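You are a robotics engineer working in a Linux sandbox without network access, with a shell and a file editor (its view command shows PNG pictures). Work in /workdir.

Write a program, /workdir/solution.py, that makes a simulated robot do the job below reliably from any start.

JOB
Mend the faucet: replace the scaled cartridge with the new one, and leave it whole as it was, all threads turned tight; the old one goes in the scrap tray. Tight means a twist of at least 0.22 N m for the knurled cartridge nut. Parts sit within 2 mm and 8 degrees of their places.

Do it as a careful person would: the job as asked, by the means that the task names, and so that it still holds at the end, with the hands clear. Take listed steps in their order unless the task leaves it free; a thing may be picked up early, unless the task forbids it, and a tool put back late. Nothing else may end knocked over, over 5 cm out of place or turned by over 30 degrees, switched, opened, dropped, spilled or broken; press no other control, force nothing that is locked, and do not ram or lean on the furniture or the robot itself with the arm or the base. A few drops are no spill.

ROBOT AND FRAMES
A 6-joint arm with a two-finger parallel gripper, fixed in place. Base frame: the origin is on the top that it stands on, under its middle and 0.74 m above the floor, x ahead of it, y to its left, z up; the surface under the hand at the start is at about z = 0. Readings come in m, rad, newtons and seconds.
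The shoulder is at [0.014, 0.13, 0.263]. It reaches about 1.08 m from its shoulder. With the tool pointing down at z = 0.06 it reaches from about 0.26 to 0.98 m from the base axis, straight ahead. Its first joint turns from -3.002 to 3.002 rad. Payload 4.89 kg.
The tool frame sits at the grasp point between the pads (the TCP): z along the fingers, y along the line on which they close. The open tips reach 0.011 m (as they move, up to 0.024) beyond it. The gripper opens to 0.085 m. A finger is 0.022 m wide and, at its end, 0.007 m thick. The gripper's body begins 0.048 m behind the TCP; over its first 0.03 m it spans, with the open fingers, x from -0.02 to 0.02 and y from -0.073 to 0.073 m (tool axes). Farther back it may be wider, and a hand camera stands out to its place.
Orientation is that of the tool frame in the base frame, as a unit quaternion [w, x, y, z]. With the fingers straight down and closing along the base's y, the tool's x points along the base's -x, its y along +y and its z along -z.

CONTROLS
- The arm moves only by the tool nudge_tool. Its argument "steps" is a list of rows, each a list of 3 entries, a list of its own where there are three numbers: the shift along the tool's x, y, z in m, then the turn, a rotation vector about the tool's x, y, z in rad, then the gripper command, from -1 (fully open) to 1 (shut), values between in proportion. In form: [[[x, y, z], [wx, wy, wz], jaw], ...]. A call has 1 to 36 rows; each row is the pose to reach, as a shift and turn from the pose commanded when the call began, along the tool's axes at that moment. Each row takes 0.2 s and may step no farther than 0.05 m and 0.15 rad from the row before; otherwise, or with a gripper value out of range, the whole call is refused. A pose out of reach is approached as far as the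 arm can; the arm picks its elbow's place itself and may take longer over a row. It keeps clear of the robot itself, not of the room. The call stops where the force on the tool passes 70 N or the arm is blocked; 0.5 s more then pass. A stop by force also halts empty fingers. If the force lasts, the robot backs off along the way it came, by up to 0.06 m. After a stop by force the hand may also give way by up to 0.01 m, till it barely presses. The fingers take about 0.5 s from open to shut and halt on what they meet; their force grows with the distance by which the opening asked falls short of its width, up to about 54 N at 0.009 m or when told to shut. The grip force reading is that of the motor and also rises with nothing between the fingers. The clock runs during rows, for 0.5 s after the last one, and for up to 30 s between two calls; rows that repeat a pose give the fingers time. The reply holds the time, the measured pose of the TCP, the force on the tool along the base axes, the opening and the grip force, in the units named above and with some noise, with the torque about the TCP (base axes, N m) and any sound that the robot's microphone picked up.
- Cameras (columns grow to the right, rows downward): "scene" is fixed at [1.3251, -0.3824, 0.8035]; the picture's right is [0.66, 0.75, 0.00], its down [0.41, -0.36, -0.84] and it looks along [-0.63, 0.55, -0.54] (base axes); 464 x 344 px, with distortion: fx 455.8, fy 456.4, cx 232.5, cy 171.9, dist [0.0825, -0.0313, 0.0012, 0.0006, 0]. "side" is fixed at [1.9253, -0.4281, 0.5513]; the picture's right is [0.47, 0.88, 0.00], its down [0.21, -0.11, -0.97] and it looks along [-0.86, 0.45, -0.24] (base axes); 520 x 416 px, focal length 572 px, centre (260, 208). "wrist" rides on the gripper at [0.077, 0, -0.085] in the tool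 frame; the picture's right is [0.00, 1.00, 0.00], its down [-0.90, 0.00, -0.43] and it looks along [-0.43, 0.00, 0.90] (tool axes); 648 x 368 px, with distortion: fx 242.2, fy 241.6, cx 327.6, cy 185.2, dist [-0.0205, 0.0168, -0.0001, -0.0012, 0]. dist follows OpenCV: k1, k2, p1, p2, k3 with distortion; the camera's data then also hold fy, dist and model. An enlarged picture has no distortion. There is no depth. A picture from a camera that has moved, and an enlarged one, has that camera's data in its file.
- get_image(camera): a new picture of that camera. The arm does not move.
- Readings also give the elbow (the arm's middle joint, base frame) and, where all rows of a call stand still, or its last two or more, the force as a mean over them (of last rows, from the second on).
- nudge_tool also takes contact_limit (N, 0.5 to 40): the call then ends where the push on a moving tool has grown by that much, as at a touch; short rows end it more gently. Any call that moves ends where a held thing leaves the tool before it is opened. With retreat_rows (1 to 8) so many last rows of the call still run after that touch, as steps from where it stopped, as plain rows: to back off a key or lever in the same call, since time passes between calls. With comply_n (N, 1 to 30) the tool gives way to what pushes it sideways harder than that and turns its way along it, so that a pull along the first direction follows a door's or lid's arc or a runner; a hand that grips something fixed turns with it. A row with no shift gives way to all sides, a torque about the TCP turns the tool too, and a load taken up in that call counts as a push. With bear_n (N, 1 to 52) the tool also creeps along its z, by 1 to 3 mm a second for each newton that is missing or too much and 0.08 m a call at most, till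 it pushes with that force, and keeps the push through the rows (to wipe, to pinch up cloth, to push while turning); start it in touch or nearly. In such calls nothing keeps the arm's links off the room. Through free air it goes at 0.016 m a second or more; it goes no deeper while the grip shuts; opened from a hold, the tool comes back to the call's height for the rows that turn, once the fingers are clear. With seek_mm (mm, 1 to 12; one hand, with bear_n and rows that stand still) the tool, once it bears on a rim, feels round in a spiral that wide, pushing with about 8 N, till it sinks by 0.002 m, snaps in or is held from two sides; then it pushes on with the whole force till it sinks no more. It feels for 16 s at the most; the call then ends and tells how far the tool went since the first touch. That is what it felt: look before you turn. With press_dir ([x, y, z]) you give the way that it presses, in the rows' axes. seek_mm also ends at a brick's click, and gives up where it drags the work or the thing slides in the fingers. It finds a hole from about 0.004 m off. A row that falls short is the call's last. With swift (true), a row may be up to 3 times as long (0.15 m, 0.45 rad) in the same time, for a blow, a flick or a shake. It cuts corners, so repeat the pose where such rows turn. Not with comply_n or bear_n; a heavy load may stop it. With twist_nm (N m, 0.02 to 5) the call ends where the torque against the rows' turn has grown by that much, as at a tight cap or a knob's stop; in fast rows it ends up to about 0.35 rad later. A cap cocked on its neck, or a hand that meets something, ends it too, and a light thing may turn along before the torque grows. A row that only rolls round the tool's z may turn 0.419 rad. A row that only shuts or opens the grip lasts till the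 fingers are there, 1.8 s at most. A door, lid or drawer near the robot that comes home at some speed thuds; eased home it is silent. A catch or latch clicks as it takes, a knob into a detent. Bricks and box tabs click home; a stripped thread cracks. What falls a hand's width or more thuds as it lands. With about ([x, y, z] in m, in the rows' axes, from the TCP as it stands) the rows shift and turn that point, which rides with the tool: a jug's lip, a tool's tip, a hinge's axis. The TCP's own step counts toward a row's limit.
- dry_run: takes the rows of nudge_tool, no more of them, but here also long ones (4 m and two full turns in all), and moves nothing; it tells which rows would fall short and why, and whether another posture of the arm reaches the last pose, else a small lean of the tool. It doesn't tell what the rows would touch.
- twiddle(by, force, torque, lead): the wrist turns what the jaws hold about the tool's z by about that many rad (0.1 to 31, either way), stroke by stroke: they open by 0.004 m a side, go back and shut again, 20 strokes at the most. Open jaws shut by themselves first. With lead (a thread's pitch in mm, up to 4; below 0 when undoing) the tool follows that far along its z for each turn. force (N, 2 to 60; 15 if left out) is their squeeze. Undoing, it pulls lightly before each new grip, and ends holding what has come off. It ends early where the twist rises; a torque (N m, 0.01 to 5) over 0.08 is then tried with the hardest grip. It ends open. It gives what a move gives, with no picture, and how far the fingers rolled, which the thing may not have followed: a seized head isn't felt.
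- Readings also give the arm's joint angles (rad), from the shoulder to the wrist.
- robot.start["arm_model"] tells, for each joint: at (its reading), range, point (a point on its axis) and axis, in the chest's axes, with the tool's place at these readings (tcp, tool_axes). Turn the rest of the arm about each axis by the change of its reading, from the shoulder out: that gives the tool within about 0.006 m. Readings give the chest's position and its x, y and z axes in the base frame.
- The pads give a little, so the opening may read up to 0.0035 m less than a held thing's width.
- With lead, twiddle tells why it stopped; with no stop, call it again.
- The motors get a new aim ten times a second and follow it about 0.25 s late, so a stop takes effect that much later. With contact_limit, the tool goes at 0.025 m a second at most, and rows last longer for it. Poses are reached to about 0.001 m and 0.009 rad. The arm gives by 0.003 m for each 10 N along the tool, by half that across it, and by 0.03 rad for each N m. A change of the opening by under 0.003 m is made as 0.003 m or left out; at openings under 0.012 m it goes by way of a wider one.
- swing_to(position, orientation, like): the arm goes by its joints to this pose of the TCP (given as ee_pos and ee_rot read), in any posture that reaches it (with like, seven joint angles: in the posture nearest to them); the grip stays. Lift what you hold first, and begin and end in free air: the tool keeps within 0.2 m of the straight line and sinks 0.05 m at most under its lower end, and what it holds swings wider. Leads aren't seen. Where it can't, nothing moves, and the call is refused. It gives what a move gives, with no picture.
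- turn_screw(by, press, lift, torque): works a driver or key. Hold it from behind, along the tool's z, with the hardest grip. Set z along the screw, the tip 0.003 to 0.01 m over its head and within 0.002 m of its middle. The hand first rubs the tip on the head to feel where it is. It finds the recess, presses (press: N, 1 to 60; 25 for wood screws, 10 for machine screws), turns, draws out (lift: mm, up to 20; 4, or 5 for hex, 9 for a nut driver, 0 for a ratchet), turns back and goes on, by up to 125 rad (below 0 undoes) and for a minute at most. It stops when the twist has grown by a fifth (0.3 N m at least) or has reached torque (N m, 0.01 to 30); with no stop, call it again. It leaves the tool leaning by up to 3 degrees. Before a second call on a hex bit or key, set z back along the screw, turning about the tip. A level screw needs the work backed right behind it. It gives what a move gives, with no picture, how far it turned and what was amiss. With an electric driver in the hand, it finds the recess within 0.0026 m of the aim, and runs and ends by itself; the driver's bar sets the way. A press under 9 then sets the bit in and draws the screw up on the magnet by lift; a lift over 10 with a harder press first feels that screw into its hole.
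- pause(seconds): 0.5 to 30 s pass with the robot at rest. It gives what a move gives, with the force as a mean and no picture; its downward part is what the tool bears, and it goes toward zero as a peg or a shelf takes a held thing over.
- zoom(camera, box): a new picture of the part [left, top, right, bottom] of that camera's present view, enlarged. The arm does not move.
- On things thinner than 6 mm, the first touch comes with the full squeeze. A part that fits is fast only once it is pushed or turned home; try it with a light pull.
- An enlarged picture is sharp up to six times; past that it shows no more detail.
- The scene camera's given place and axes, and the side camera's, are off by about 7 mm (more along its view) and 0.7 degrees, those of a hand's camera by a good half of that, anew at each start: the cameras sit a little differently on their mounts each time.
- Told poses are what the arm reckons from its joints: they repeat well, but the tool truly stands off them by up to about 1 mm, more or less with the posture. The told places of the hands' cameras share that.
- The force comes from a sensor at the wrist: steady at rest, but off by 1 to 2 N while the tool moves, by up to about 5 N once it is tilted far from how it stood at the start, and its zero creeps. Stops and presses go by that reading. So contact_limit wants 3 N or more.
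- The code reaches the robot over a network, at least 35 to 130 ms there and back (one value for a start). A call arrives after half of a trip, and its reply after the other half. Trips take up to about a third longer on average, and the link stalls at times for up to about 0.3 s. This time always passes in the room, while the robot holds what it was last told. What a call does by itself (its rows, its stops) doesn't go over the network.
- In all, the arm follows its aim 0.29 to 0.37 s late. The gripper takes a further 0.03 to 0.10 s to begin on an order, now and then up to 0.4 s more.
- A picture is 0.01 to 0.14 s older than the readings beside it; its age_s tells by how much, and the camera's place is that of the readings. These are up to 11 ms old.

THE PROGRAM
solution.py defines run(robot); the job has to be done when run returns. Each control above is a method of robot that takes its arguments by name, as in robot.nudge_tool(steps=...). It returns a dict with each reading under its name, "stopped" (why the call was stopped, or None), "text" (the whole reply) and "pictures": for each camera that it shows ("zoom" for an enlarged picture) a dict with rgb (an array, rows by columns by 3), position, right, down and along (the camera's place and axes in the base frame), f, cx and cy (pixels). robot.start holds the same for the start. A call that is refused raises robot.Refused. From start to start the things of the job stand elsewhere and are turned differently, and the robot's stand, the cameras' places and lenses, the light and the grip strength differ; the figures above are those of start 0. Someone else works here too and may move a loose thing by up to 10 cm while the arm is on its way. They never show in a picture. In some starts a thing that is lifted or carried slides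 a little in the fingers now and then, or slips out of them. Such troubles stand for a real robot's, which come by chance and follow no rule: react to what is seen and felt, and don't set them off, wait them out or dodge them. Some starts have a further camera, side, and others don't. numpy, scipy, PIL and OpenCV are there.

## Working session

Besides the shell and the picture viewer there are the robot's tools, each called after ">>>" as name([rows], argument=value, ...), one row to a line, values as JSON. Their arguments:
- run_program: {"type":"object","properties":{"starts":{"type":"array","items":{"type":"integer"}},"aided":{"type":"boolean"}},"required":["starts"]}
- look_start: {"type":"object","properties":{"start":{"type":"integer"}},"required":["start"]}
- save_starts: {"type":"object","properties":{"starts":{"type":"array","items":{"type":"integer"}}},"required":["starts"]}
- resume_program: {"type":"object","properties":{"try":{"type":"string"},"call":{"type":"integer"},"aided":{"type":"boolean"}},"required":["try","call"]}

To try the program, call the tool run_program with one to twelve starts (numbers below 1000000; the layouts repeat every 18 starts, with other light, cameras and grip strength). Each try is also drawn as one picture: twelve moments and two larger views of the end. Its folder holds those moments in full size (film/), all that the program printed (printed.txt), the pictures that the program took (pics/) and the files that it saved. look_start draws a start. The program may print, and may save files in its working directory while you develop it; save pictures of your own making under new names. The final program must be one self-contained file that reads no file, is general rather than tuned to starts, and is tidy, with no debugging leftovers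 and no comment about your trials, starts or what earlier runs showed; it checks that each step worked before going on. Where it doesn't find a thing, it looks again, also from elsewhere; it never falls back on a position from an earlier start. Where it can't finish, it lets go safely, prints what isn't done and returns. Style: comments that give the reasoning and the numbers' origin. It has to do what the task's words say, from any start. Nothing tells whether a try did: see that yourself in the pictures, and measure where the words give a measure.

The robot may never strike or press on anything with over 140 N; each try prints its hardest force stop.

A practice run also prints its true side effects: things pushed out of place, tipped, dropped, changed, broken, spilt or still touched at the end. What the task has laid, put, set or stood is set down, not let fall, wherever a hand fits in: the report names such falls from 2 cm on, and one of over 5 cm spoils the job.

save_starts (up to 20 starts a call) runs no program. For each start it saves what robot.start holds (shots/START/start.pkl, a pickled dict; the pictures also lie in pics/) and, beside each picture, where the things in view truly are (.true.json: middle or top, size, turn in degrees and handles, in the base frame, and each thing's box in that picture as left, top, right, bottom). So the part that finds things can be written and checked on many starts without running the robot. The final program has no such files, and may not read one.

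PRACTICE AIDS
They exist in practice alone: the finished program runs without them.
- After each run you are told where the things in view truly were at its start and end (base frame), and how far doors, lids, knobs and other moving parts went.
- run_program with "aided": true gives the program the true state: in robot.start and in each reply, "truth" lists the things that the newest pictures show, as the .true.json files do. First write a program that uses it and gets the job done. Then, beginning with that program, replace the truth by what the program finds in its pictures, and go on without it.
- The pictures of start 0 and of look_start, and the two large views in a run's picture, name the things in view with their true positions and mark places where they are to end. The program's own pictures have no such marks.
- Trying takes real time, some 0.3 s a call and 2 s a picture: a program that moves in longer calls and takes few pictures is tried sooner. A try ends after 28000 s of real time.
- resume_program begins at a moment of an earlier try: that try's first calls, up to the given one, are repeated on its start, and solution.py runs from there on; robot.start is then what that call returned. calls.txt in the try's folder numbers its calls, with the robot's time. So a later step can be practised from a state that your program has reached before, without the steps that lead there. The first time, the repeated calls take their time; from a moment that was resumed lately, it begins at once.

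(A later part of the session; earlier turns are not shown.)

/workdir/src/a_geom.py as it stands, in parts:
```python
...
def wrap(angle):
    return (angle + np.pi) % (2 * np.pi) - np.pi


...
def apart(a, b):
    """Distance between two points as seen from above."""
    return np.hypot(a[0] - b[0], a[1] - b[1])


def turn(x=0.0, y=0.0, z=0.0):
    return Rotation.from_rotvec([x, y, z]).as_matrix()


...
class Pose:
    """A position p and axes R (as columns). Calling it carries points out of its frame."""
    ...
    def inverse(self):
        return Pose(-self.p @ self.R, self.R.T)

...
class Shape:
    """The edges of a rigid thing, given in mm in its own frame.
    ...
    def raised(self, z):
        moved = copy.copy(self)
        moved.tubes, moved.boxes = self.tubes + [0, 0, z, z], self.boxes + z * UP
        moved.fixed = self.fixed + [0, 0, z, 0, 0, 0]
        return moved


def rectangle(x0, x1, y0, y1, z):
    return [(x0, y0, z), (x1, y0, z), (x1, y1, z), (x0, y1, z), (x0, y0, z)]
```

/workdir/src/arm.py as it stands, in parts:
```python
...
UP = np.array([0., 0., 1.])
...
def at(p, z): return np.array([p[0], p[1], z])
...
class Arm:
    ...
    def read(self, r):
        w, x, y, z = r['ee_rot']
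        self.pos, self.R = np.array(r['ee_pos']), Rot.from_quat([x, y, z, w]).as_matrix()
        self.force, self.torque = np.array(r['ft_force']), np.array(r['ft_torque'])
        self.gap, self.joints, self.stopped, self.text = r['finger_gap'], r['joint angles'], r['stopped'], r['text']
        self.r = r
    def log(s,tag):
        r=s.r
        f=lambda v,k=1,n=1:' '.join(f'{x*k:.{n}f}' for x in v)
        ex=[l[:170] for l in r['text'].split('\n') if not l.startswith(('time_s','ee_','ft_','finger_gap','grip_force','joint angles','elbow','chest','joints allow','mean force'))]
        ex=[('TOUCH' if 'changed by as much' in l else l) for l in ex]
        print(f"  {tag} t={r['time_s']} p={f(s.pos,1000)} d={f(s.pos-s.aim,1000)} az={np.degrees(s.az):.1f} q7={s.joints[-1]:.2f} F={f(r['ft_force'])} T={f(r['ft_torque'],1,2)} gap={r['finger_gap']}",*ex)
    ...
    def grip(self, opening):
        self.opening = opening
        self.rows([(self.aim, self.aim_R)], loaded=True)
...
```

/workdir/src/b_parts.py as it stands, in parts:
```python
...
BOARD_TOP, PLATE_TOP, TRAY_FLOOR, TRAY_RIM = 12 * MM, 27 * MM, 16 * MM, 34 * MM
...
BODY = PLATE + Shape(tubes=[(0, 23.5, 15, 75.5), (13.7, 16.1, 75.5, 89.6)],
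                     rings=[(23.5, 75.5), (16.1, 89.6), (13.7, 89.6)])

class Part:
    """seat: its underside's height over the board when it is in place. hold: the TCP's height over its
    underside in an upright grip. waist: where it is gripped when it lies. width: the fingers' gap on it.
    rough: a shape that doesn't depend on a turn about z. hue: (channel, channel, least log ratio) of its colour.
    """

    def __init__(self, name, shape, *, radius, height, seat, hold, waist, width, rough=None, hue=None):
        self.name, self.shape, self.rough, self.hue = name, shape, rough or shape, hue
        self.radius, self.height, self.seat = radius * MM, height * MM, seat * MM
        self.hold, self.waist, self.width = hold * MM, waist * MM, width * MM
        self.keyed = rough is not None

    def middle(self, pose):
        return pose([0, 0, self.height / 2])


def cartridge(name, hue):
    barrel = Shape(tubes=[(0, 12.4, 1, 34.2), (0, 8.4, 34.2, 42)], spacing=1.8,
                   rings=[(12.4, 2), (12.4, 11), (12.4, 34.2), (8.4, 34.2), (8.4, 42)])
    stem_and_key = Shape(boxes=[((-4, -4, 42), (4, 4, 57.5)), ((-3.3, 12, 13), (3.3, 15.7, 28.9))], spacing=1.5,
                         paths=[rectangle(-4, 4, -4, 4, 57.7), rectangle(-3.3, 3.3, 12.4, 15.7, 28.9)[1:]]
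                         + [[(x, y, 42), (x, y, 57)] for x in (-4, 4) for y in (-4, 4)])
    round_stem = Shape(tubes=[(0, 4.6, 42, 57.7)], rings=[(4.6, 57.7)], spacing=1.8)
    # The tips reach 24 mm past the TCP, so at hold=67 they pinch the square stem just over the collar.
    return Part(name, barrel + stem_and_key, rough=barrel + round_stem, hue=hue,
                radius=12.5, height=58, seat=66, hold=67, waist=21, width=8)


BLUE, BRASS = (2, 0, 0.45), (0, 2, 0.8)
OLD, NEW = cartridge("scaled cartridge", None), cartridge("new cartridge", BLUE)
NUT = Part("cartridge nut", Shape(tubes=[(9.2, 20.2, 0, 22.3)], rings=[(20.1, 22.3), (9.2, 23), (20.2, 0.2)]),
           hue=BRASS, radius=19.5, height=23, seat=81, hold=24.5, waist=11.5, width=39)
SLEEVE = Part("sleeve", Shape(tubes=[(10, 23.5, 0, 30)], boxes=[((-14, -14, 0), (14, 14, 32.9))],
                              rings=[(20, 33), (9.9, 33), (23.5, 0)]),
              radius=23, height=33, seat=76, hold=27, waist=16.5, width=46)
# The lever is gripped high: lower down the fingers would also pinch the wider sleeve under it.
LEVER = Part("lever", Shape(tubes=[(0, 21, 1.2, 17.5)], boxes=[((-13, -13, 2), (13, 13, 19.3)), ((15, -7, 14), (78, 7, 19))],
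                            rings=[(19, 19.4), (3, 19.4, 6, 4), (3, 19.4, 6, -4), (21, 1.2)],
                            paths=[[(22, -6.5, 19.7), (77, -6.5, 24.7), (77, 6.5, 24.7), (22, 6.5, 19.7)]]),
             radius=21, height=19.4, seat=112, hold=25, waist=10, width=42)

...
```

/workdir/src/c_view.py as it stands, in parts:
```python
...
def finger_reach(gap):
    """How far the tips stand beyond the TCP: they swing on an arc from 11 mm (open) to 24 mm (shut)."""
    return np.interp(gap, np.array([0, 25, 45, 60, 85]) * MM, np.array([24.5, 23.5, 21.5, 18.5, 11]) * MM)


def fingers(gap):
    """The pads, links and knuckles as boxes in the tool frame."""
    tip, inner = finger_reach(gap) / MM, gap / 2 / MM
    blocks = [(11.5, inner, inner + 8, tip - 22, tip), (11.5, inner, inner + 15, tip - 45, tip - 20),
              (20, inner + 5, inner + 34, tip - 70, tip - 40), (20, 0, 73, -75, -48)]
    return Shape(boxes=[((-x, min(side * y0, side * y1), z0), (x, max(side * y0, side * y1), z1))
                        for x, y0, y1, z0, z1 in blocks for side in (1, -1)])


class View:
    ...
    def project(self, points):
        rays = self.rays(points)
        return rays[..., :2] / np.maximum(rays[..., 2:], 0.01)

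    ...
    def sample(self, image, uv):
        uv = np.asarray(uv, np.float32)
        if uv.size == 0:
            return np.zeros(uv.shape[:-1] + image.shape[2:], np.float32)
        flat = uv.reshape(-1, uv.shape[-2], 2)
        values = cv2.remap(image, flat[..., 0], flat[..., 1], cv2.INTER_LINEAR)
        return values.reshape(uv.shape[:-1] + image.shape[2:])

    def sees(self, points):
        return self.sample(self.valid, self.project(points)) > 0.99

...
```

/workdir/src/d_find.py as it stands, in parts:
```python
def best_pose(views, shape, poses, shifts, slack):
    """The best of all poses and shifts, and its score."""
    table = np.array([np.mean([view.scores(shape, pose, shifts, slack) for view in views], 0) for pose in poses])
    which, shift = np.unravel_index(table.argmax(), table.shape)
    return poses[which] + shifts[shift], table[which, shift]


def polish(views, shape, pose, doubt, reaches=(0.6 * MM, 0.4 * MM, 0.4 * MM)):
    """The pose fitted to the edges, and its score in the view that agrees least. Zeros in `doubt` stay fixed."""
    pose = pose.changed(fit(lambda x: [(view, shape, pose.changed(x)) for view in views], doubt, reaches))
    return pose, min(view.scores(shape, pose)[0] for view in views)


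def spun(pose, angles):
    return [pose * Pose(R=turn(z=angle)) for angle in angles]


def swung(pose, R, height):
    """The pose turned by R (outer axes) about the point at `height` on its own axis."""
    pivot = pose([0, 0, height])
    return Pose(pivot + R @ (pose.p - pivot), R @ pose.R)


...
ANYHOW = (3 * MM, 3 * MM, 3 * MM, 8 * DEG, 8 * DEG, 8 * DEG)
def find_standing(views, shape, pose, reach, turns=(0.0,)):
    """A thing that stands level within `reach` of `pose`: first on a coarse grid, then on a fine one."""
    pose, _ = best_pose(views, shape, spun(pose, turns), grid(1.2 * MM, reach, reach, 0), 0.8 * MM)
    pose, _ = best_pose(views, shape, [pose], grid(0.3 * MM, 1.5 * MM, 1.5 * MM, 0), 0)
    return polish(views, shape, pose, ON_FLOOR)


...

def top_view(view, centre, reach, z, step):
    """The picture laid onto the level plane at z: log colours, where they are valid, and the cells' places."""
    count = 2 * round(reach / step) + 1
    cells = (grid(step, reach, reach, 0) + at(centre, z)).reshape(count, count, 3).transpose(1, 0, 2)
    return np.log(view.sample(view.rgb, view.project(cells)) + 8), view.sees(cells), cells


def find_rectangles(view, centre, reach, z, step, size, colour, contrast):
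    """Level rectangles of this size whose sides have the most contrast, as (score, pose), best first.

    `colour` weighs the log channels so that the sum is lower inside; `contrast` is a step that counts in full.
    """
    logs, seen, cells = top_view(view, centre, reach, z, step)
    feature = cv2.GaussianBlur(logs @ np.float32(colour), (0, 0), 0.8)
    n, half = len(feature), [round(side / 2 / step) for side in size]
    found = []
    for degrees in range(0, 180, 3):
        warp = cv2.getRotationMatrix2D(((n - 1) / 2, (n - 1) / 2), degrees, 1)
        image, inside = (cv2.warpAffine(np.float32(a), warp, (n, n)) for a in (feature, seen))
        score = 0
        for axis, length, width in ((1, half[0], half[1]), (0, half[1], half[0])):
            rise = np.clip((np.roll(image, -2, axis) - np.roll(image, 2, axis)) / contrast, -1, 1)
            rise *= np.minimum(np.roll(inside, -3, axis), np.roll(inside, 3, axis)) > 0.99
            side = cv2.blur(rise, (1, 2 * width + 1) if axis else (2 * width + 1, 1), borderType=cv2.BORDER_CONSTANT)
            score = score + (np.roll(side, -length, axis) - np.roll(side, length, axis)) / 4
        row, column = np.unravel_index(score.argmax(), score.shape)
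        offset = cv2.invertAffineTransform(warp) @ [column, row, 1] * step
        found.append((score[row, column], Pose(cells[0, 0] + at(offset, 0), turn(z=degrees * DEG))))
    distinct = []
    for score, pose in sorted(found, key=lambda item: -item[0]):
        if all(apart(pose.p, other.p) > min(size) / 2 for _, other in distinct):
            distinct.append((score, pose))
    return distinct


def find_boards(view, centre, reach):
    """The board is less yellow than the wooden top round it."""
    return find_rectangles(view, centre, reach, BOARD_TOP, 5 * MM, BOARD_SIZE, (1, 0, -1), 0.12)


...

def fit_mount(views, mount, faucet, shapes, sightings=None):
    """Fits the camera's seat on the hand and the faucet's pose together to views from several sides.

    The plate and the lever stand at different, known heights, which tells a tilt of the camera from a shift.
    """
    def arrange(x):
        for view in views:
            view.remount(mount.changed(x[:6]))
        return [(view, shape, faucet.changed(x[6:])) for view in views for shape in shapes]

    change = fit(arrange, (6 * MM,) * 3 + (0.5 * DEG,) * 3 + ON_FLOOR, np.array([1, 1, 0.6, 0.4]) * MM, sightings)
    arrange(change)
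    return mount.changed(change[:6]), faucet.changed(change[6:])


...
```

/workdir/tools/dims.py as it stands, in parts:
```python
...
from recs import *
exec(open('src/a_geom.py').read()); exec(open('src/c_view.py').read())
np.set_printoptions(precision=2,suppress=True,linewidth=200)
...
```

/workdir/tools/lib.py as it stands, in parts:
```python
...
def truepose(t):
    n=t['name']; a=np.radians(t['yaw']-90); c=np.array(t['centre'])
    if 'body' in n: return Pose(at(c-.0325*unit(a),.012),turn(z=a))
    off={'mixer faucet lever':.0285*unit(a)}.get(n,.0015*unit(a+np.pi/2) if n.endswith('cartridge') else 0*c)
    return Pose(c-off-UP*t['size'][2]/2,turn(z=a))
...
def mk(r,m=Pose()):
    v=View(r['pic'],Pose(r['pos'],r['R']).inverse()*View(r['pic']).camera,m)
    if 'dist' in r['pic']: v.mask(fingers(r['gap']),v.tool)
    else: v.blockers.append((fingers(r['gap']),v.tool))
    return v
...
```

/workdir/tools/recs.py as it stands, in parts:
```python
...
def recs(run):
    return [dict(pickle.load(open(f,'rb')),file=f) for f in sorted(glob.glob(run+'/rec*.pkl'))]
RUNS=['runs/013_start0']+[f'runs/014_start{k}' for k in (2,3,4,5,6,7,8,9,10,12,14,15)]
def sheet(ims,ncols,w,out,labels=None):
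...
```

View /workdir/view/a.png

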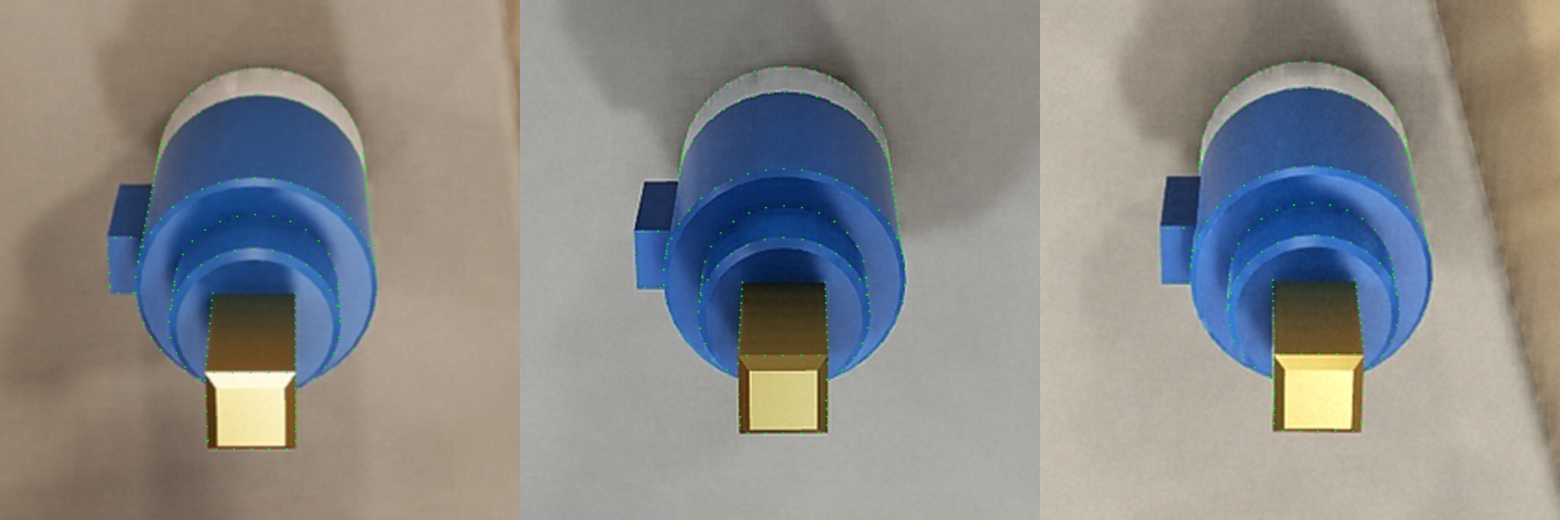

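```bash
cd /workdir; python3 - <<'E'
s=open('src/b_parts.py').read()
i=s.index('class Part:')
s=s[:i]+'''class Part:
    """A loose part of the faucet.

    shape, rough: all its edges, and those that don't depend on a turn about z.
    seat: its underside's height over the board when it is in place.
    hold: the TCP's height over its underside in an upright grip; width: the fingers' gap in that grip.
    waist: the height on its axis at which it is pinched when it doesn't stand.
    sides: from how many sides it can be gripped upright.
    balls: spheres (x, y, z, radius) that enclose it.
    hue: (channel, channel, least log ratio of the two) of its colour, if it has a telling one.
    """

    def __init__(self, name, shape, *, radius, height, seat, hold, width, waist, sides, balls, rough=None, hue=None):
        self.name, self.shape, self.rough, self.sides, self.hue = name, shape, rough or shape, sides, hue
        self.radius, self.height, self.seat = radius * MM, height * MM, seat * MM
        self.hold, self.width, self.waist, self.balls = hold * MM, width * MM, waist * MM, np.array(balls) * MM
        self.keyed = rough is not None

    def middle(self, pose):
        return pose([0, 0, self.height / 2])

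    def resting(self, tilt, azimuth=0.0):
        """Its pose upright, lying or upside down on a floor at z = 0, with its middle over the origin."""
        R = turn(z=azimuth) @ turn(y=tilt)
        return Pose(max(self.radius * np.sin(tilt), self.height / 2 * abs(np.cos(tilt))) * UP
                    - self.height / 2 * R[:, 2], R)


def cartridge(name, hue):
    barrel = Shape(tubes=[(0, 12.4, 2, 34.2), (0, 8.4, 34.2, 42)], spacing=1.8,
                   rings=[(12.4, 2), (12.4, 11), (12.4, 34.2), (8.4, 34.2), (8.4, 42)])
    stem = Shape(boxes=[((-4, -4, 42), (4, 4, 57.7))], spacing=1.5,
                 paths=[rectangle(-4, 4, -4, 4, 57.7)] + [[(x, y, 42), (x, y, 57)] for x in (-4, 4) for y in (-4, 4)])
    key = Shape(boxes=[((-3.3, 12, 13), (3.3, 15.7, 28.9))], spacing=1,
                paths=[rectangle(-3.3, 3.3, 12.4, 15.7, 28.9)[1:]] + [[(x, 15.7, 14), (x, 15.7, 28)] for x in (-3.3, 3.3)])
    round_stem = Shape(tubes=[(0, 4.6, 42, 57.7)], rings=[(4.6, 57.7)], spacing=1.8)
    # The tips reach 24 mm past the TCP, so at hold=67 they pinch the square stem just over the collar.
    return Part(name, barrel + stem + key, rough=barrel + round_stem, hue=hue, radius=12.5, height=58, seat=66,
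                hold=67, width=8, waist=21, sides=4, balls=[(0, 0, 10, 16), (0, 0, 28, 16), (0, 0, 50, 9)])


BLUE, BRASS = (2, 0, 0.45), (0, 2, 0.8)
OLD, NEW = cartridge("scaled cartridge", None), cartridge("new cartridge", BLUE)
NUT = Part("cartridge nut", Shape(tubes=[(9.2, 20.2, 0, 22.3)], rings=[(20.1, 22.3), (9.2, 23), (20.2, 0.2)]),
           hue=BRASS, radius=19.5, height=23, seat=81, hold=24.5, width=39, waist=11.5, sides=12,
           balls=[(0, 0, 11, 22)])
SLEEVE = Part("sleeve", Shape(tubes=[(10, 23.5, 0, 30)], boxes=[((-14, -14, 0), (14, 14, 32.9))],
                              rings=[(20, 33), (9.9, 33), (23.5, 0)]),
              radius=23, height=33, seat=76, hold=27, width=46, waist=16.5, sides=12, balls=[(0, 0, 16, 26)])
HUB = Shape(tubes=[(0, 21, 1.2, 17.5)], boxes=[((-13, -13, 2), (13, 13, 19.3))], rings=[(19, 19.4), (21, 1.2)])
HANDLE = Shape(boxes=[((15, -7, 14), (78, 7, 19))], rings=[(3, 19.4, 6, 4), (3, 19.4, 6, -4)],
               paths=[[(22, -6.5, 19.7), (77, -6.5, 24.7), (77, 6.5, 24.7), (22, 6.5, 19.7)]])
# The lever is gripped high: lower down the fingers would also pinch the wider sleeve under it.
LEVER = Part("lever", HUB + HANDLE, rough=HUB, radius=21, height=19.4, seat=112, hold=25, width=42, waist=10, sides=2,
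             balls=[(0, 0, 10, 22), (35, 0, 19, 11), (53, 0, 20, 11), (71, 0, 22, 11)])


def faucet_shape(parts):
    return sum((part.shape.raised(part.seat) for part in parts), BODY)


def under(part):
    """What is on the body before this part goes on."""
    order = [NEW, NUT, SLEEVE, LEVER]
    return [] if part is OLD else order[:order.index(part)]

'''
open('src/b_parts.py','w').write(s)
s=open('src/d_find.py').read()
i=s.index('def top_view')
s=s[:i]+'''def find_anyhow(views, part, starts, reach):
    """A part in any attitude near one of the poses `starts`: its pose, and its score."""
    pose, _ = best_pose(views, part.rough, starts, grid(1.2 * MM, reach, reach, 0), 1 * MM)
    for angle, step in ((12 * DEG, 3 * MM), (10 * DEG, 3 * MM), (5 * DEG, 1.5 * MM), (2 * DEG, 0.7 * MM)):
        poses = [swung(pose, turn(*(pose.R @ (a, b, 0))), part.height / 2) + dz * UP
                 for a, b in grid(angle, angle, angle) for dz in (-step, 0, step)]
        pose, _ = best_pose(views, part.rough, poses, grid(step / 3, step, step, 0), step / 3)
    if part.keyed:
        pose, _ = polish(views, part.rough, pose, ANYHOW)
        pose, _ = best_pose(views, part.shape, spun(pose, np.arange(0, 360, 4) * DEG), grid(0.4 * MM, MM, MM, 0), 0)
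    return polish(views, part.shape, pose, ANYHOW)


def ways_to_rest(part):
    """Its poses on a floor, in groups that look unlike each other: upright, upside down, and lying each way."""
    lying = [part.resting(np.pi / 2, azimuth * DEG) for azimuth in range(0, 360, 15)]
    return [[part.resting(0)], [part.resting(np.pi)], lying[:12], lying[12:]]


def has_hue(view, part, points):
    """The share of the points' pixels that show the part's colour."""
    if part.hue is None:
        return 1.0
    more, less, ratio = part.hue
    logs = np.log(view.sample(view.smooth, view.project(points)) + 8)
    return np.mean(logs[:, more] - logs[:, less] > ratio)


def looks_like(view, part, pose):
    return has_hue(view, part, pose(grid(2 * MM, part.radius / 2, part.radius / 2, part.waist / 2)
                                    + part.waist * UP)) > 0.3


def propose(view, part, centre, floor):
    """Likely places of the part in a wide view, as (score, pose), best first. floor(point) is the height there."""
    tile, found = 60 * MM, []
    shifts, probes = grid(1.5 * MM, tile / 2, tile / 2, 0), grid(3 * MM, tile * 0.7, tile * 0.7, 0)
    for point in at(centre, 0) + grid(tile, 0.3, 0.3, 0):
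        point[2] = floor(point)
        if view.sees(point + probes).mean() > 0.3 and has_hue(view, part, point + probes) > 0.005:
            poses = [pose + point for group in ways_to_rest(part) for pose in group]
            pose, score = best_pose([view], part.rough, poses, shifts, 1.2 * MM)
            if looks_like(view, part, pose):
                found.append((score, pose))
    return distinct(found, 25 * MM)


def distinct(found, spacing):
    """The (score, pose) pairs, best first, without those that lie near a better one."""
    kept = []
    for score, pose in sorted(found, key=lambda item: -item[0]):
        if all(apart(pose.p, other.p) > spacing for _, other in kept):
            kept.append((score, pose))
    return kept


'''+s[i:]
i=s.index('    distinct = []'); j=s.index('def find_boards')
s=s[:i]+'''    return distinct(found, min(size) / 2)


'''+s[j:]
s=s.replace('def fit_mount(','''def find_leaflet(views, board):
    """Upright cylinders (x, y, top, radius) that cover the leaflet, which leans back beside a long side.

    Whatever is paper-white there is taken for its foot. From the foot it rises 1.6 in 1, up to 0.27 m.
    """
    posts = []
    along, out = np.meshgrid(np.arange(-0.33, 0.335, 0.005), np.arange(0.15, 0.31, 0.005), indexing="ij")
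    for side in (1, -1):
        paper = np.zeros(along.shape, bool)
        for view in views:
            cells = board(np.stack([along, side * out, np.full_like(out, -BOARD_TOP)], -1))
            usual = np.median(view.sample(view.smooth, view.project(board(grid(0.02, 0.2, 0.1, 0)))), 0)
            logs = np.log((view.sample(view.smooth, view.project(cells)) + 8) / (usual + 8))
            paper |= view.sees(cells) & (logs[..., 2] > 0.05) & (logs[..., 2] - logs[..., 0] > 0.06)
        paper = cv2.morphologyEx(np.uint8(paper), cv2.MORPH_OPEN, np.ones((3, 2)))
        for column in range(2, len(paper) - 2, 5):
            white = paper[column - 2:column + 3].any(0)
            if white.any():
                foot = out[0, white.argmax()]
                posts += [(*board([along[column, 0], side * (foot + back), 0])[:2], min(1.6 * back, 0.27), 0.015)
                          for back in np.arange(0.012, 0.19, 0.025)]
    return posts


def fit_mount(''')
open('src/d_find.py','w').write(s)
s=open('src/c_view.py').read()
s=s.replace('''    tip, inner = finger_reach(gap) / MM, gap / 2 / MM
''','''    tip, inner = finger_reach(gap) / MM, gap / 2 / MM - 0.5
''')
open('src/c_view.py','w').write(s)
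E
cat > tools/t6.py <<'E'
from lib import *
M=pickle.load(open('tools/mounts.pkl','rb')); ims=[]
for run in RUNS:
    m=Pose(*M[run][:2]); R=recs(run); T={}
    for r in R[:8]: T.update(r['truth'])
    b=T['beige work board']; B=Pose(at(b['centre'],.012),turn(z=b['yaw']*DEG)); V=[mk(r,m) for r in R[:2]]
    P=np.array(find_leaflet(V,B)); t0=time.time()
    floor=lambda p:.012 if (np.abs(B.inverse()(p)[:2])<[.24,.14]).all() else 0
    c=propose(V[0],NEW,B.p,floor); t1=time.time()-t0
    s=' '.join(f"{sc:.2f}/{apart(NEW.middle(p),T['new cartridge']['centre'])*1e3:.0f}/{p.tilt/DEG:.0f}" for sc,p in c)
    c=propose(V[0],SLEEVE,B.p,floor); t2=time.time()-t0-t1
    r=[r for r in R if r['tag']=='top new cartridge'][0]; v=mk(r,m); q=truepose(r['truth']['new cartridge'])
    k=[find_standing([v],NEW.shape,spun(q,[a*np.pi/2])[0],.002)[1] for a in range(4)]
    p,sc=find_anyhow([v],NEW,[NEW.resting(0)+at(q.p,.012)+[.004,.002,0]],.008)
    print(run[5:],s,f'{t1:.1f}s | false sleeves',np.round([x[0] for x in c[:3]],2),f'{t2:.1f}s | key',np.round(k,2),'any',round(sc,2),(p.p-q.p)*1e3,round(p.tilt/DEG,1),round(wrap(p.azimuth-q.azimuth)/DEG,1))
    v=max(V,key=lambda v:v.sees(np.c_[P[:,:2],0*P[:,0]]).mean()); im=v.rgb.astype(np.uint8).copy()
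    for x in P[P[:,2]<.02]: cv2.circle(im,tuple(v.project(at(x,0)).astype(int)),4,(255,0,0),-1)
    ims.append(im)
sheet(ims[:12],4,400,'view/a.png')
E
python3 tools/t6.py
```

```text
013_start0 0.64/17/180 0.3s | false sleeves [0.74 0.68 0.68] 6.5s | key [0.89 0.79 0.77 0.8 ] any 0.85 [1.15 0.01 1.1 ] 1.6 0.5
014_start2 0.77/17/180 0.5s | false sleeves [0.71 0.6  0.58] 6.6s | key [0.91 0.79 0.77 0.79] any 0.91 [ 0.29 -0.24  0.04] 0.1 -0.3
014_start3 0.62/18/180 0.35/12/90 1.0s | false sleeves [0.84 0.71 0.69] 6.4s | key [0.92 0.82 0.79 0.8 ] any 0.92 [-0.66 -0.83  0.18] 0.1 0.3
014_start4 0.69/15/180 0.3s | false sleeves [0.76 0.7  0.68] 6.3s | key [0.89 0.79 0.77 0.76] any 0.89 [0.21 0.35 0.01] 0.1 -0.0
014_start5 0.59/13/180 0.7s | false sleeves [0.75 0.73 0.69] 6.0s | key [0.91 0.8  0.8  0.79] any 0.91 [ 0.88 -0.26  1.21] 0.2 -0.2
014_start6 0.71/19/180 0.2s | false sleeves [0.72 0.71 0.66] 6.4s | key [0.93 0.81 0.8  0.8 ] any 0.93 [ 0.8  -0.29  0.26] 0.0 -0.5
014_start7 0.73/12/180 0.7s | false sleeves [0.87 0.77 0.66] 6.2s | key [0.94 0.83 0.82 0.81] any 0.63 [ 1.07  2.28 -2.22] 3.0 89.1
014_start8 0.75/13/180 0.2s | false sleeves [0.75 0.72 0.71] 6.4s | key [0.93 0.81 0.81 0.8 ] any 0.93 [1.07 0.3  0.46] 0.1 -0.4
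014_start9 0.78/9/180 0.8s | false sleeves [0.7  0.67 0.67] 6.9s | key [0.89 0.76 0.77 0.76] any 0.78 [ 1.37 -0.07  1.36] 1.8 0.1
014_start10 0.64/1/0 0.5s | false sleeves [0.65 0.64 0.62] 6.9s | key [0.93 0.81 0.8  0.81] any 0.94 [-0.02  0.85  0.61] 0.3 -0.1
014_start12 0.72/10/180 0.1s | false sleeves [0.7  0.69 0.64] 6.5s | key [0.92 0.82 0.8  0.8 ] any 0.93 [-0.55 -0.26  0.49] 0.1 -0.3
014_start14 0.76/9/180 0.6s | false sleeves [0.86 0.72 0.7 ] 6.3s | key [0.92 0.8  0.78 0.81] any 0.92 [-0.87 -0.63  1.02] 0.1 -0.2
014_start15 0.64/11/180 0.4s | false sleeves [0.68 0.64 0.62] 6.7s | key [0.86 0.74 0.73 0.74] any 0.87 [ 0.28 -0.64  0.39] 0.2 -0.1
```

View /workdir/view/a.png

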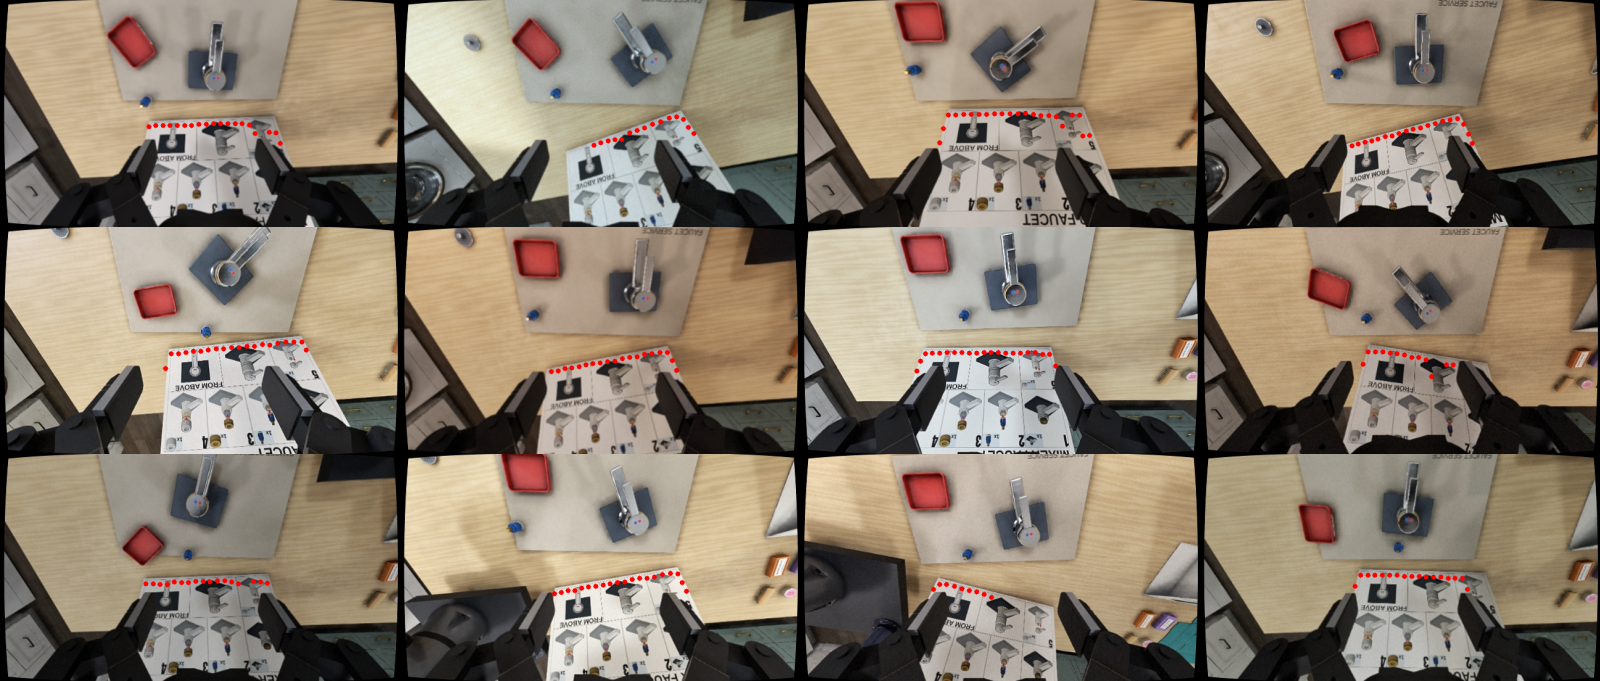

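```bash
cd /workdir; ls; wc -l src/*.py; cat src/a_geom.py src/b_parts.py
```

```text
old
pics
runs
shots
solution.py
src
start0
tools
view
  164 src/a_geom.py
   96 src/arm.py
   81 src/b_parts.py
  148 src/c_view.py
  209 src/d_find.py
   66 src/dev.py
    6 src/e1.py
   43 src/e2.py
   42 src/e3.py
   36 src/e4.py
  129 src/e5.py
   13 src/e6.py
   45 src/v0.py
 1078 total
import copy
import itertools

import cv2
import numpy as np
from scipy.optimize import least_squares
from scipy.spatial.transform import Rotation

MM = 0.001
DEG = np.pi / 180
UP = np.array([0.0, 0.0, 1.0])


# ---------------------------------------------------------------- geometry

def unit(azimuth):
    return np.array([np.cos(azimuth), np.sin(azimuth), 0.0])


def heading(vector):
    return np.arctan2(vector[1], vector[0])


def wrap(angle):
    return (angle + np.pi) % (2 * np.pi) - np.pi


def at(point, z):
    return np.array([point[0], point[1], z])


def apart(a, b):
    """Distance between two points as seen from above."""
    return np.hypot(a[0] - b[0], a[1] - b[1])


def turn(x=0.0, y=0.0, z=0.0):
    return Rotation.from_rotvec([x, y, z]).as_matrix()


def rotvec(R):
    return Rotation.from_matrix(R).as_rotvec()


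def down(azimuth, lean=0.0):
    """Tool axes with the fingers down and the camera towards `azimuth`; a lean raises the camera's side."""
    return turn(z=azimuth) @ turn(x=np.pi) @ turn(y=lean)


def grid(step, *reach):
    """All offsets within +-reach along each of the axes."""
    ticks = [step * np.arange(-round(r / step), round(r / step) + 1) for r in reach]
    return np.stack(np.meshgrid(*ticks, indexing="ij"), -1).reshape(-1, len(reach))


class Pose:
    """A position p and axes R (as columns). Calling it carries points out of its frame."""

    def __init__(self, p=(0, 0, 0), R=np.eye(3)):
        self.p, self.R = np.array(p, float), np.array(R, float)

    def __call__(self, points):
        return np.asarray(points, float) @ self.R.T + self.p

    def __mul__(self, other):
        return Pose(self(other.p), self.R @ other.R)

    def __add__(self, shift):
        return Pose(self.p + shift, self.R)

    def inverse(self):
        return Pose(-self.p @ self.R, self.R.T)

    def changed(self, change):
        """Shifted by change[:3] and turned about its own origin by change[3:], along the outer axes."""
        return Pose(self.p + change[:3], turn(*change[3:]) @ self.R)

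    @property
    def azimuth(self):
        return heading(self.R[:, 0])

    @property
    def tilt(self):
        return np.arccos(np.clip(self.R[2, 2], -1, 1))


class Shape:
    """The edges of a rigid thing, given in mm in its own frame.

    tubes: (inner radius, outer radius, bottom, top) about z; they hide edges and have two side lines.
    boxes: (low corner, high corner); they hide edges.
    rings: level circles (radius, z) or (radius, z, x, y).
    paths: chains of straight edges.
    """

    def __init__(self, tubes=(), boxes=(), rings=(), paths=(), spacing=2.5):
        self.tubes, self.boxes = np.reshape(tubes, (-1, 4)) * MM, np.reshape(boxes, (-1, 2, 3)) * MM
        self.spacing = spacing * MM
        pieces = [self.ring(*np.multiply(ring, MM)) for ring in rings]
        pieces += [self.line(a, b) for path in paths for a, b in itertools.pairwise(np.multiply(path, MM))]
        self.fixed = np.concatenate([np.zeros((0, 6))] + pieces)

    def ring(self, radius, z, x=0.0, y=0.0):
        angle = np.linspace(0, 2 * np.pi, max(16, int(2 * np.pi * radius / self.spacing)), endpoint=False)
        c, s = np.cos(angle), np.sin(angle)
        return np.column_stack([x + radius * c, y + radius * s, z + 0 * c, -s, c, 0 * c])

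    def line(self, a, b):
        length = np.linalg.norm(b - a)
        count = max(2, int(length / self.spacing + 0.6))
        points = a + np.outer((np.arange(count) + 0.5) / count, b - a)
        return np.hstack([points, np.tile((b - a) / length, (count, 1))])

    def edges(self, eye):
        """Rows of point and direction for every edge, with the tubes' side lines as seen from `eye`."""
        pieces = [self.fixed]
        for _, radius, bottom, top in self.tubes:
            spread = np.arccos(min(1.0, radius / max(np.hypot(*eye[:2]), 1e-6)))
            for side in (-spread, spread):
                foot = radius * unit(heading(eye) + side)
                pieces.append(self.line(at(foot, bottom), at(foot, top)))
        return np.concatenate(pieces)

    def hides(self, points, eye):
        """Whether the line from each point to the eye cuts a solid. Solids are shrunk so as to spare their own edges."""
        skin, ray = 0.15 * MM, eye - points + 1e-9
        hidden = np.zeros(len(points), bool)
        for low, high in self.boxes:
            a, b = (low + skin - points) / ray, (high - skin - points) / ray
            hidden |= np.maximum(a, b).min(1) > np.maximum(np.minimum(a, b).max(1), 0)
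        flat = (ray[:, :2] ** 2).sum(1)
        nearest = -(points[:, :2] * ray[:, :2]).sum(1) / flat
        miss = (points[:, :2] ** 2).sum(1) - flat * nearest ** 2
        for inner, outer, bottom, top in self.tubes:
            a, b = (bottom + skin - points[:, 2]) / ray[:, 2], (top - skin - points[:, 2]) / ray[:, 2]
            wall, bore = (np.sqrt(np.maximum(r * r - miss, 0) / flat) for r in (outer - skin, inner + skin))
            enter = np.maximum(np.maximum(np.minimum(a, b), nearest - wall), 0)
            leave = np.minimum(np.maximum(a, b), nearest + wall)
            hidden |= (leave > enter) & ~((inner > 0) & (enter > nearest - bore) & (leave < nearest + bore))
        return hidden

    def outline(self, eye):
        """The edges seen from `eye`, less those that run along the line of sight and so show no direction."""
        edges = self.edges(eye)
        ray = eye - edges[:, :3]
        across = np.abs((ray * edges[:, 3:]).sum(1)) < 0.97 * np.linalg.norm(ray, axis=1)
        return edges[across & ~self.hides(edges[:, :3], eye)]

    def __add__(self, other):
        both = copy.copy(self)
        for name in ("tubes", "boxes", "fixed"):
            setattr(both, name, np.concatenate([getattr(self, name), getattr(other, name)]))
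        return both

    def raised(self, z):
        moved = copy.copy(self)
        moved.tubes, moved.boxes = self.tubes + [0, 0, z, z], self.boxes + z * UP
        moved.fixed = self.fixed + [0, 0, z, 0, 0, 0]
        return moved


def rectangle(x0, x1, y0, y1, z):
    return [(x0, y0, z), (x1, y0, z), (x1, y1, z), (x0, y1, z), (x0, y0, z)]


# ---------------------------------------------------------------- the things of the job
# Sizes are in mm, measured on enlarged pictures from the wrist camera. A part's origin is the middle of its
# underside, its z the faucet's axis and its x the way the spout points when the part is in place.

BOARD_TOP, PLATE_TOP, TRAY_FLOOR, TRAY_RIM = 12 * MM, 27 * MM, 16 * MM, 34 * MM
BOARD_SIZE, PLATE_SIZE, TRAY_SIZE = (0.48, 0.28), (0.10, 0.13), (0.10, 0.08)

BOARD = Shape(paths=[rectangle(-240, 240, -140, 140, 0)], spacing=12)
PLATE = Shape(paths=[rectangle(-50, 50, -65, 65, 15)], spacing=5,
              boxes=[((-50, -65, 0), (50, 65, 15)), ((0, -14, 45), (115, 14, 64))])
BODY = PLATE + Shape(tubes=[(0, 23.5, 15, 75.5), (13.7, 16.1, 75.5, 89.6)],
                     rings=[(23.5, 75.5), (16.1, 89.6), (13.7, 89.6)])


class Part:
    """A loose part of the faucet.

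    shape, rough: all its edges, and those that don't depend on a turn about z.
    seat: its underside's height over the board when it is in place.
    hold: the TCP's height over its underside in an upright grip; width: the fingers' gap in that grip.
    waist: the height on its axis at which it is pinched when it doesn't stand.
    sides: from how many sides it can be gripped upright.
    balls: spheres (x, y, z, radius) that enclose it.
    hue: (channel, channel, least log ratio of the two) of its colour, if it has a telling one.
    """

    def __init__(self, name, shape, *, radius, height, seat, hold, width, waist, sides, balls, rough=None, hue=None):
        self.name, self.shape, self.rough, self.sides, self.hue = name, shape, rough or shape, sides, hue
        self.radius, self.height, self.seat = radius * MM, height * MM, seat * MM
        self.hold, self.width, self.waist, self.balls = hold * MM, width * MM, waist * MM, np.array(balls) * MM
        self.keyed = rough is not None

    def middle(self, pose):
        return pose([0, 0, self.height / 2])

    def resting(self, tilt, azimuth=0.0):
        """Its pose upright, lying or upside down on a floor at z = 0, with its middle over the origin."""
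        R = turn(z=azimuth) @ turn(y=tilt)
        return Pose(max(self.radius * np.sin(tilt), self.height / 2 * abs(np.cos(tilt))) * UP
                    - self.height / 2 * R[:, 2], R)


def cartridge(name, hue):
    barrel = Shape(tubes=[(0, 12.4, 2, 34.2), (0, 8.4, 34.2, 42)], spacing=1.8,
                   rings=[(12.4, 2), (12.4, 11), (12.4, 34.2), (8.4, 34.2), (8.4, 42)])
    stem = Shape(boxes=[((-4, -4, 42), (4, 4, 57.7))], spacing=1.5,
                 paths=[rectangle(-4, 4, -4, 4, 57.7)] + [[(x, y, 42), (x, y, 57)] for x in (-4, 4) for y in (-4, 4)])
    key = Shape(boxes=[((-3.3, 12, 13), (3.3, 15.7, 28.9))], spacing=1,
                paths=[rectangle(-3.3, 3.3, 12.4, 15.7, 28.9)[1:]] + [[(x, 15.7, 14), (x, 15.7, 28)] for x in (-3.3, 3.3)])
    round_stem = Shape(tubes=[(0, 4.6, 42, 57.7)], rings=[(4.6, 57.7)], spacing=1.8)
    # The tips reach 24 mm past the TCP, so at hold=67 they pinch the square stem just over the collar.
    return Part(name, barrel + stem + key, rough=barrel + round_stem, hue=hue, radius=12.5, height=58, seat=66,
                hold=67, width=8, waist=21, sides=4, balls=[(0, 0, 10, 16), (0, 0, 28, 16), (0, 0, 50, 9)])


BLUE, BRASS = (2, 0, 0.45), (0, 2, 0.8)
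OLD, NEW = cartridge("scaled cartridge", None), cartridge("new cartridge", BLUE)
NUT = Part("cartridge nut", Shape(tubes=[(9.2, 20.2, 0, 22.3)], rings=[(20.1, 22.3), (9.2, 23), (20.2, 0.2)]),
           hue=BRASS, radius=19.5, height=23, seat=81, hold=24.5, width=39, waist=11.5, sides=12,
           balls=[(0, 0, 11, 22)])
SLEEVE = Part("sleeve", Shape(tubes=[(10, 23.5, 0, 30)], boxes=[((-14, -14, 0), (14, 14, 32.9))],
                              rings=[(20, 33), (9.9, 33), (23.5, 0)]),
              radius=23, height=33, seat=76, hold=27, width=46, waist=16.5, sides=12, balls=[(0, 0, 16, 26)])
HUB = Shape(tubes=[(0, 21, 1.2, 17.5)], boxes=[((-13, -13, 2), (13, 13, 19.3))], rings=[(19, 19.4), (21, 1.2)])
HANDLE = Shape(boxes=[((15, -7, 14), (78, 7, 19))], rings=[(3, 19.4, 6, 4), (3, 19.4, 6, -4)],
               paths=[[(22, -6.5, 19.7), (77, -6.5, 24.7), (77, 6.5, 24.7), (22, 6.5, 19.7)]])
# The lever is gripped high: lower down the fingers would also pinch the wider sleeve under it.
LEVER = Part("lever", HUB + HANDLE, rough=HUB, radius=21, height=19.4, seat=112, hold=25, width=42, waist=10, sides=2,
             balls=[(0, 0, 10, 22), (35, 0, 19, 11), (53, 0, 20, 11), (71, 0, 22, 11)])


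def faucet_shape(parts):
    return sum((part.shape.raised(part.seat) for part in parts), BODY)


def under(part):
    """What is on the body before this part goes on."""
    order = [NEW, NUT, SLEEVE, LEVER]
    return [] if part is OLD else order[:order.index(part)]
```

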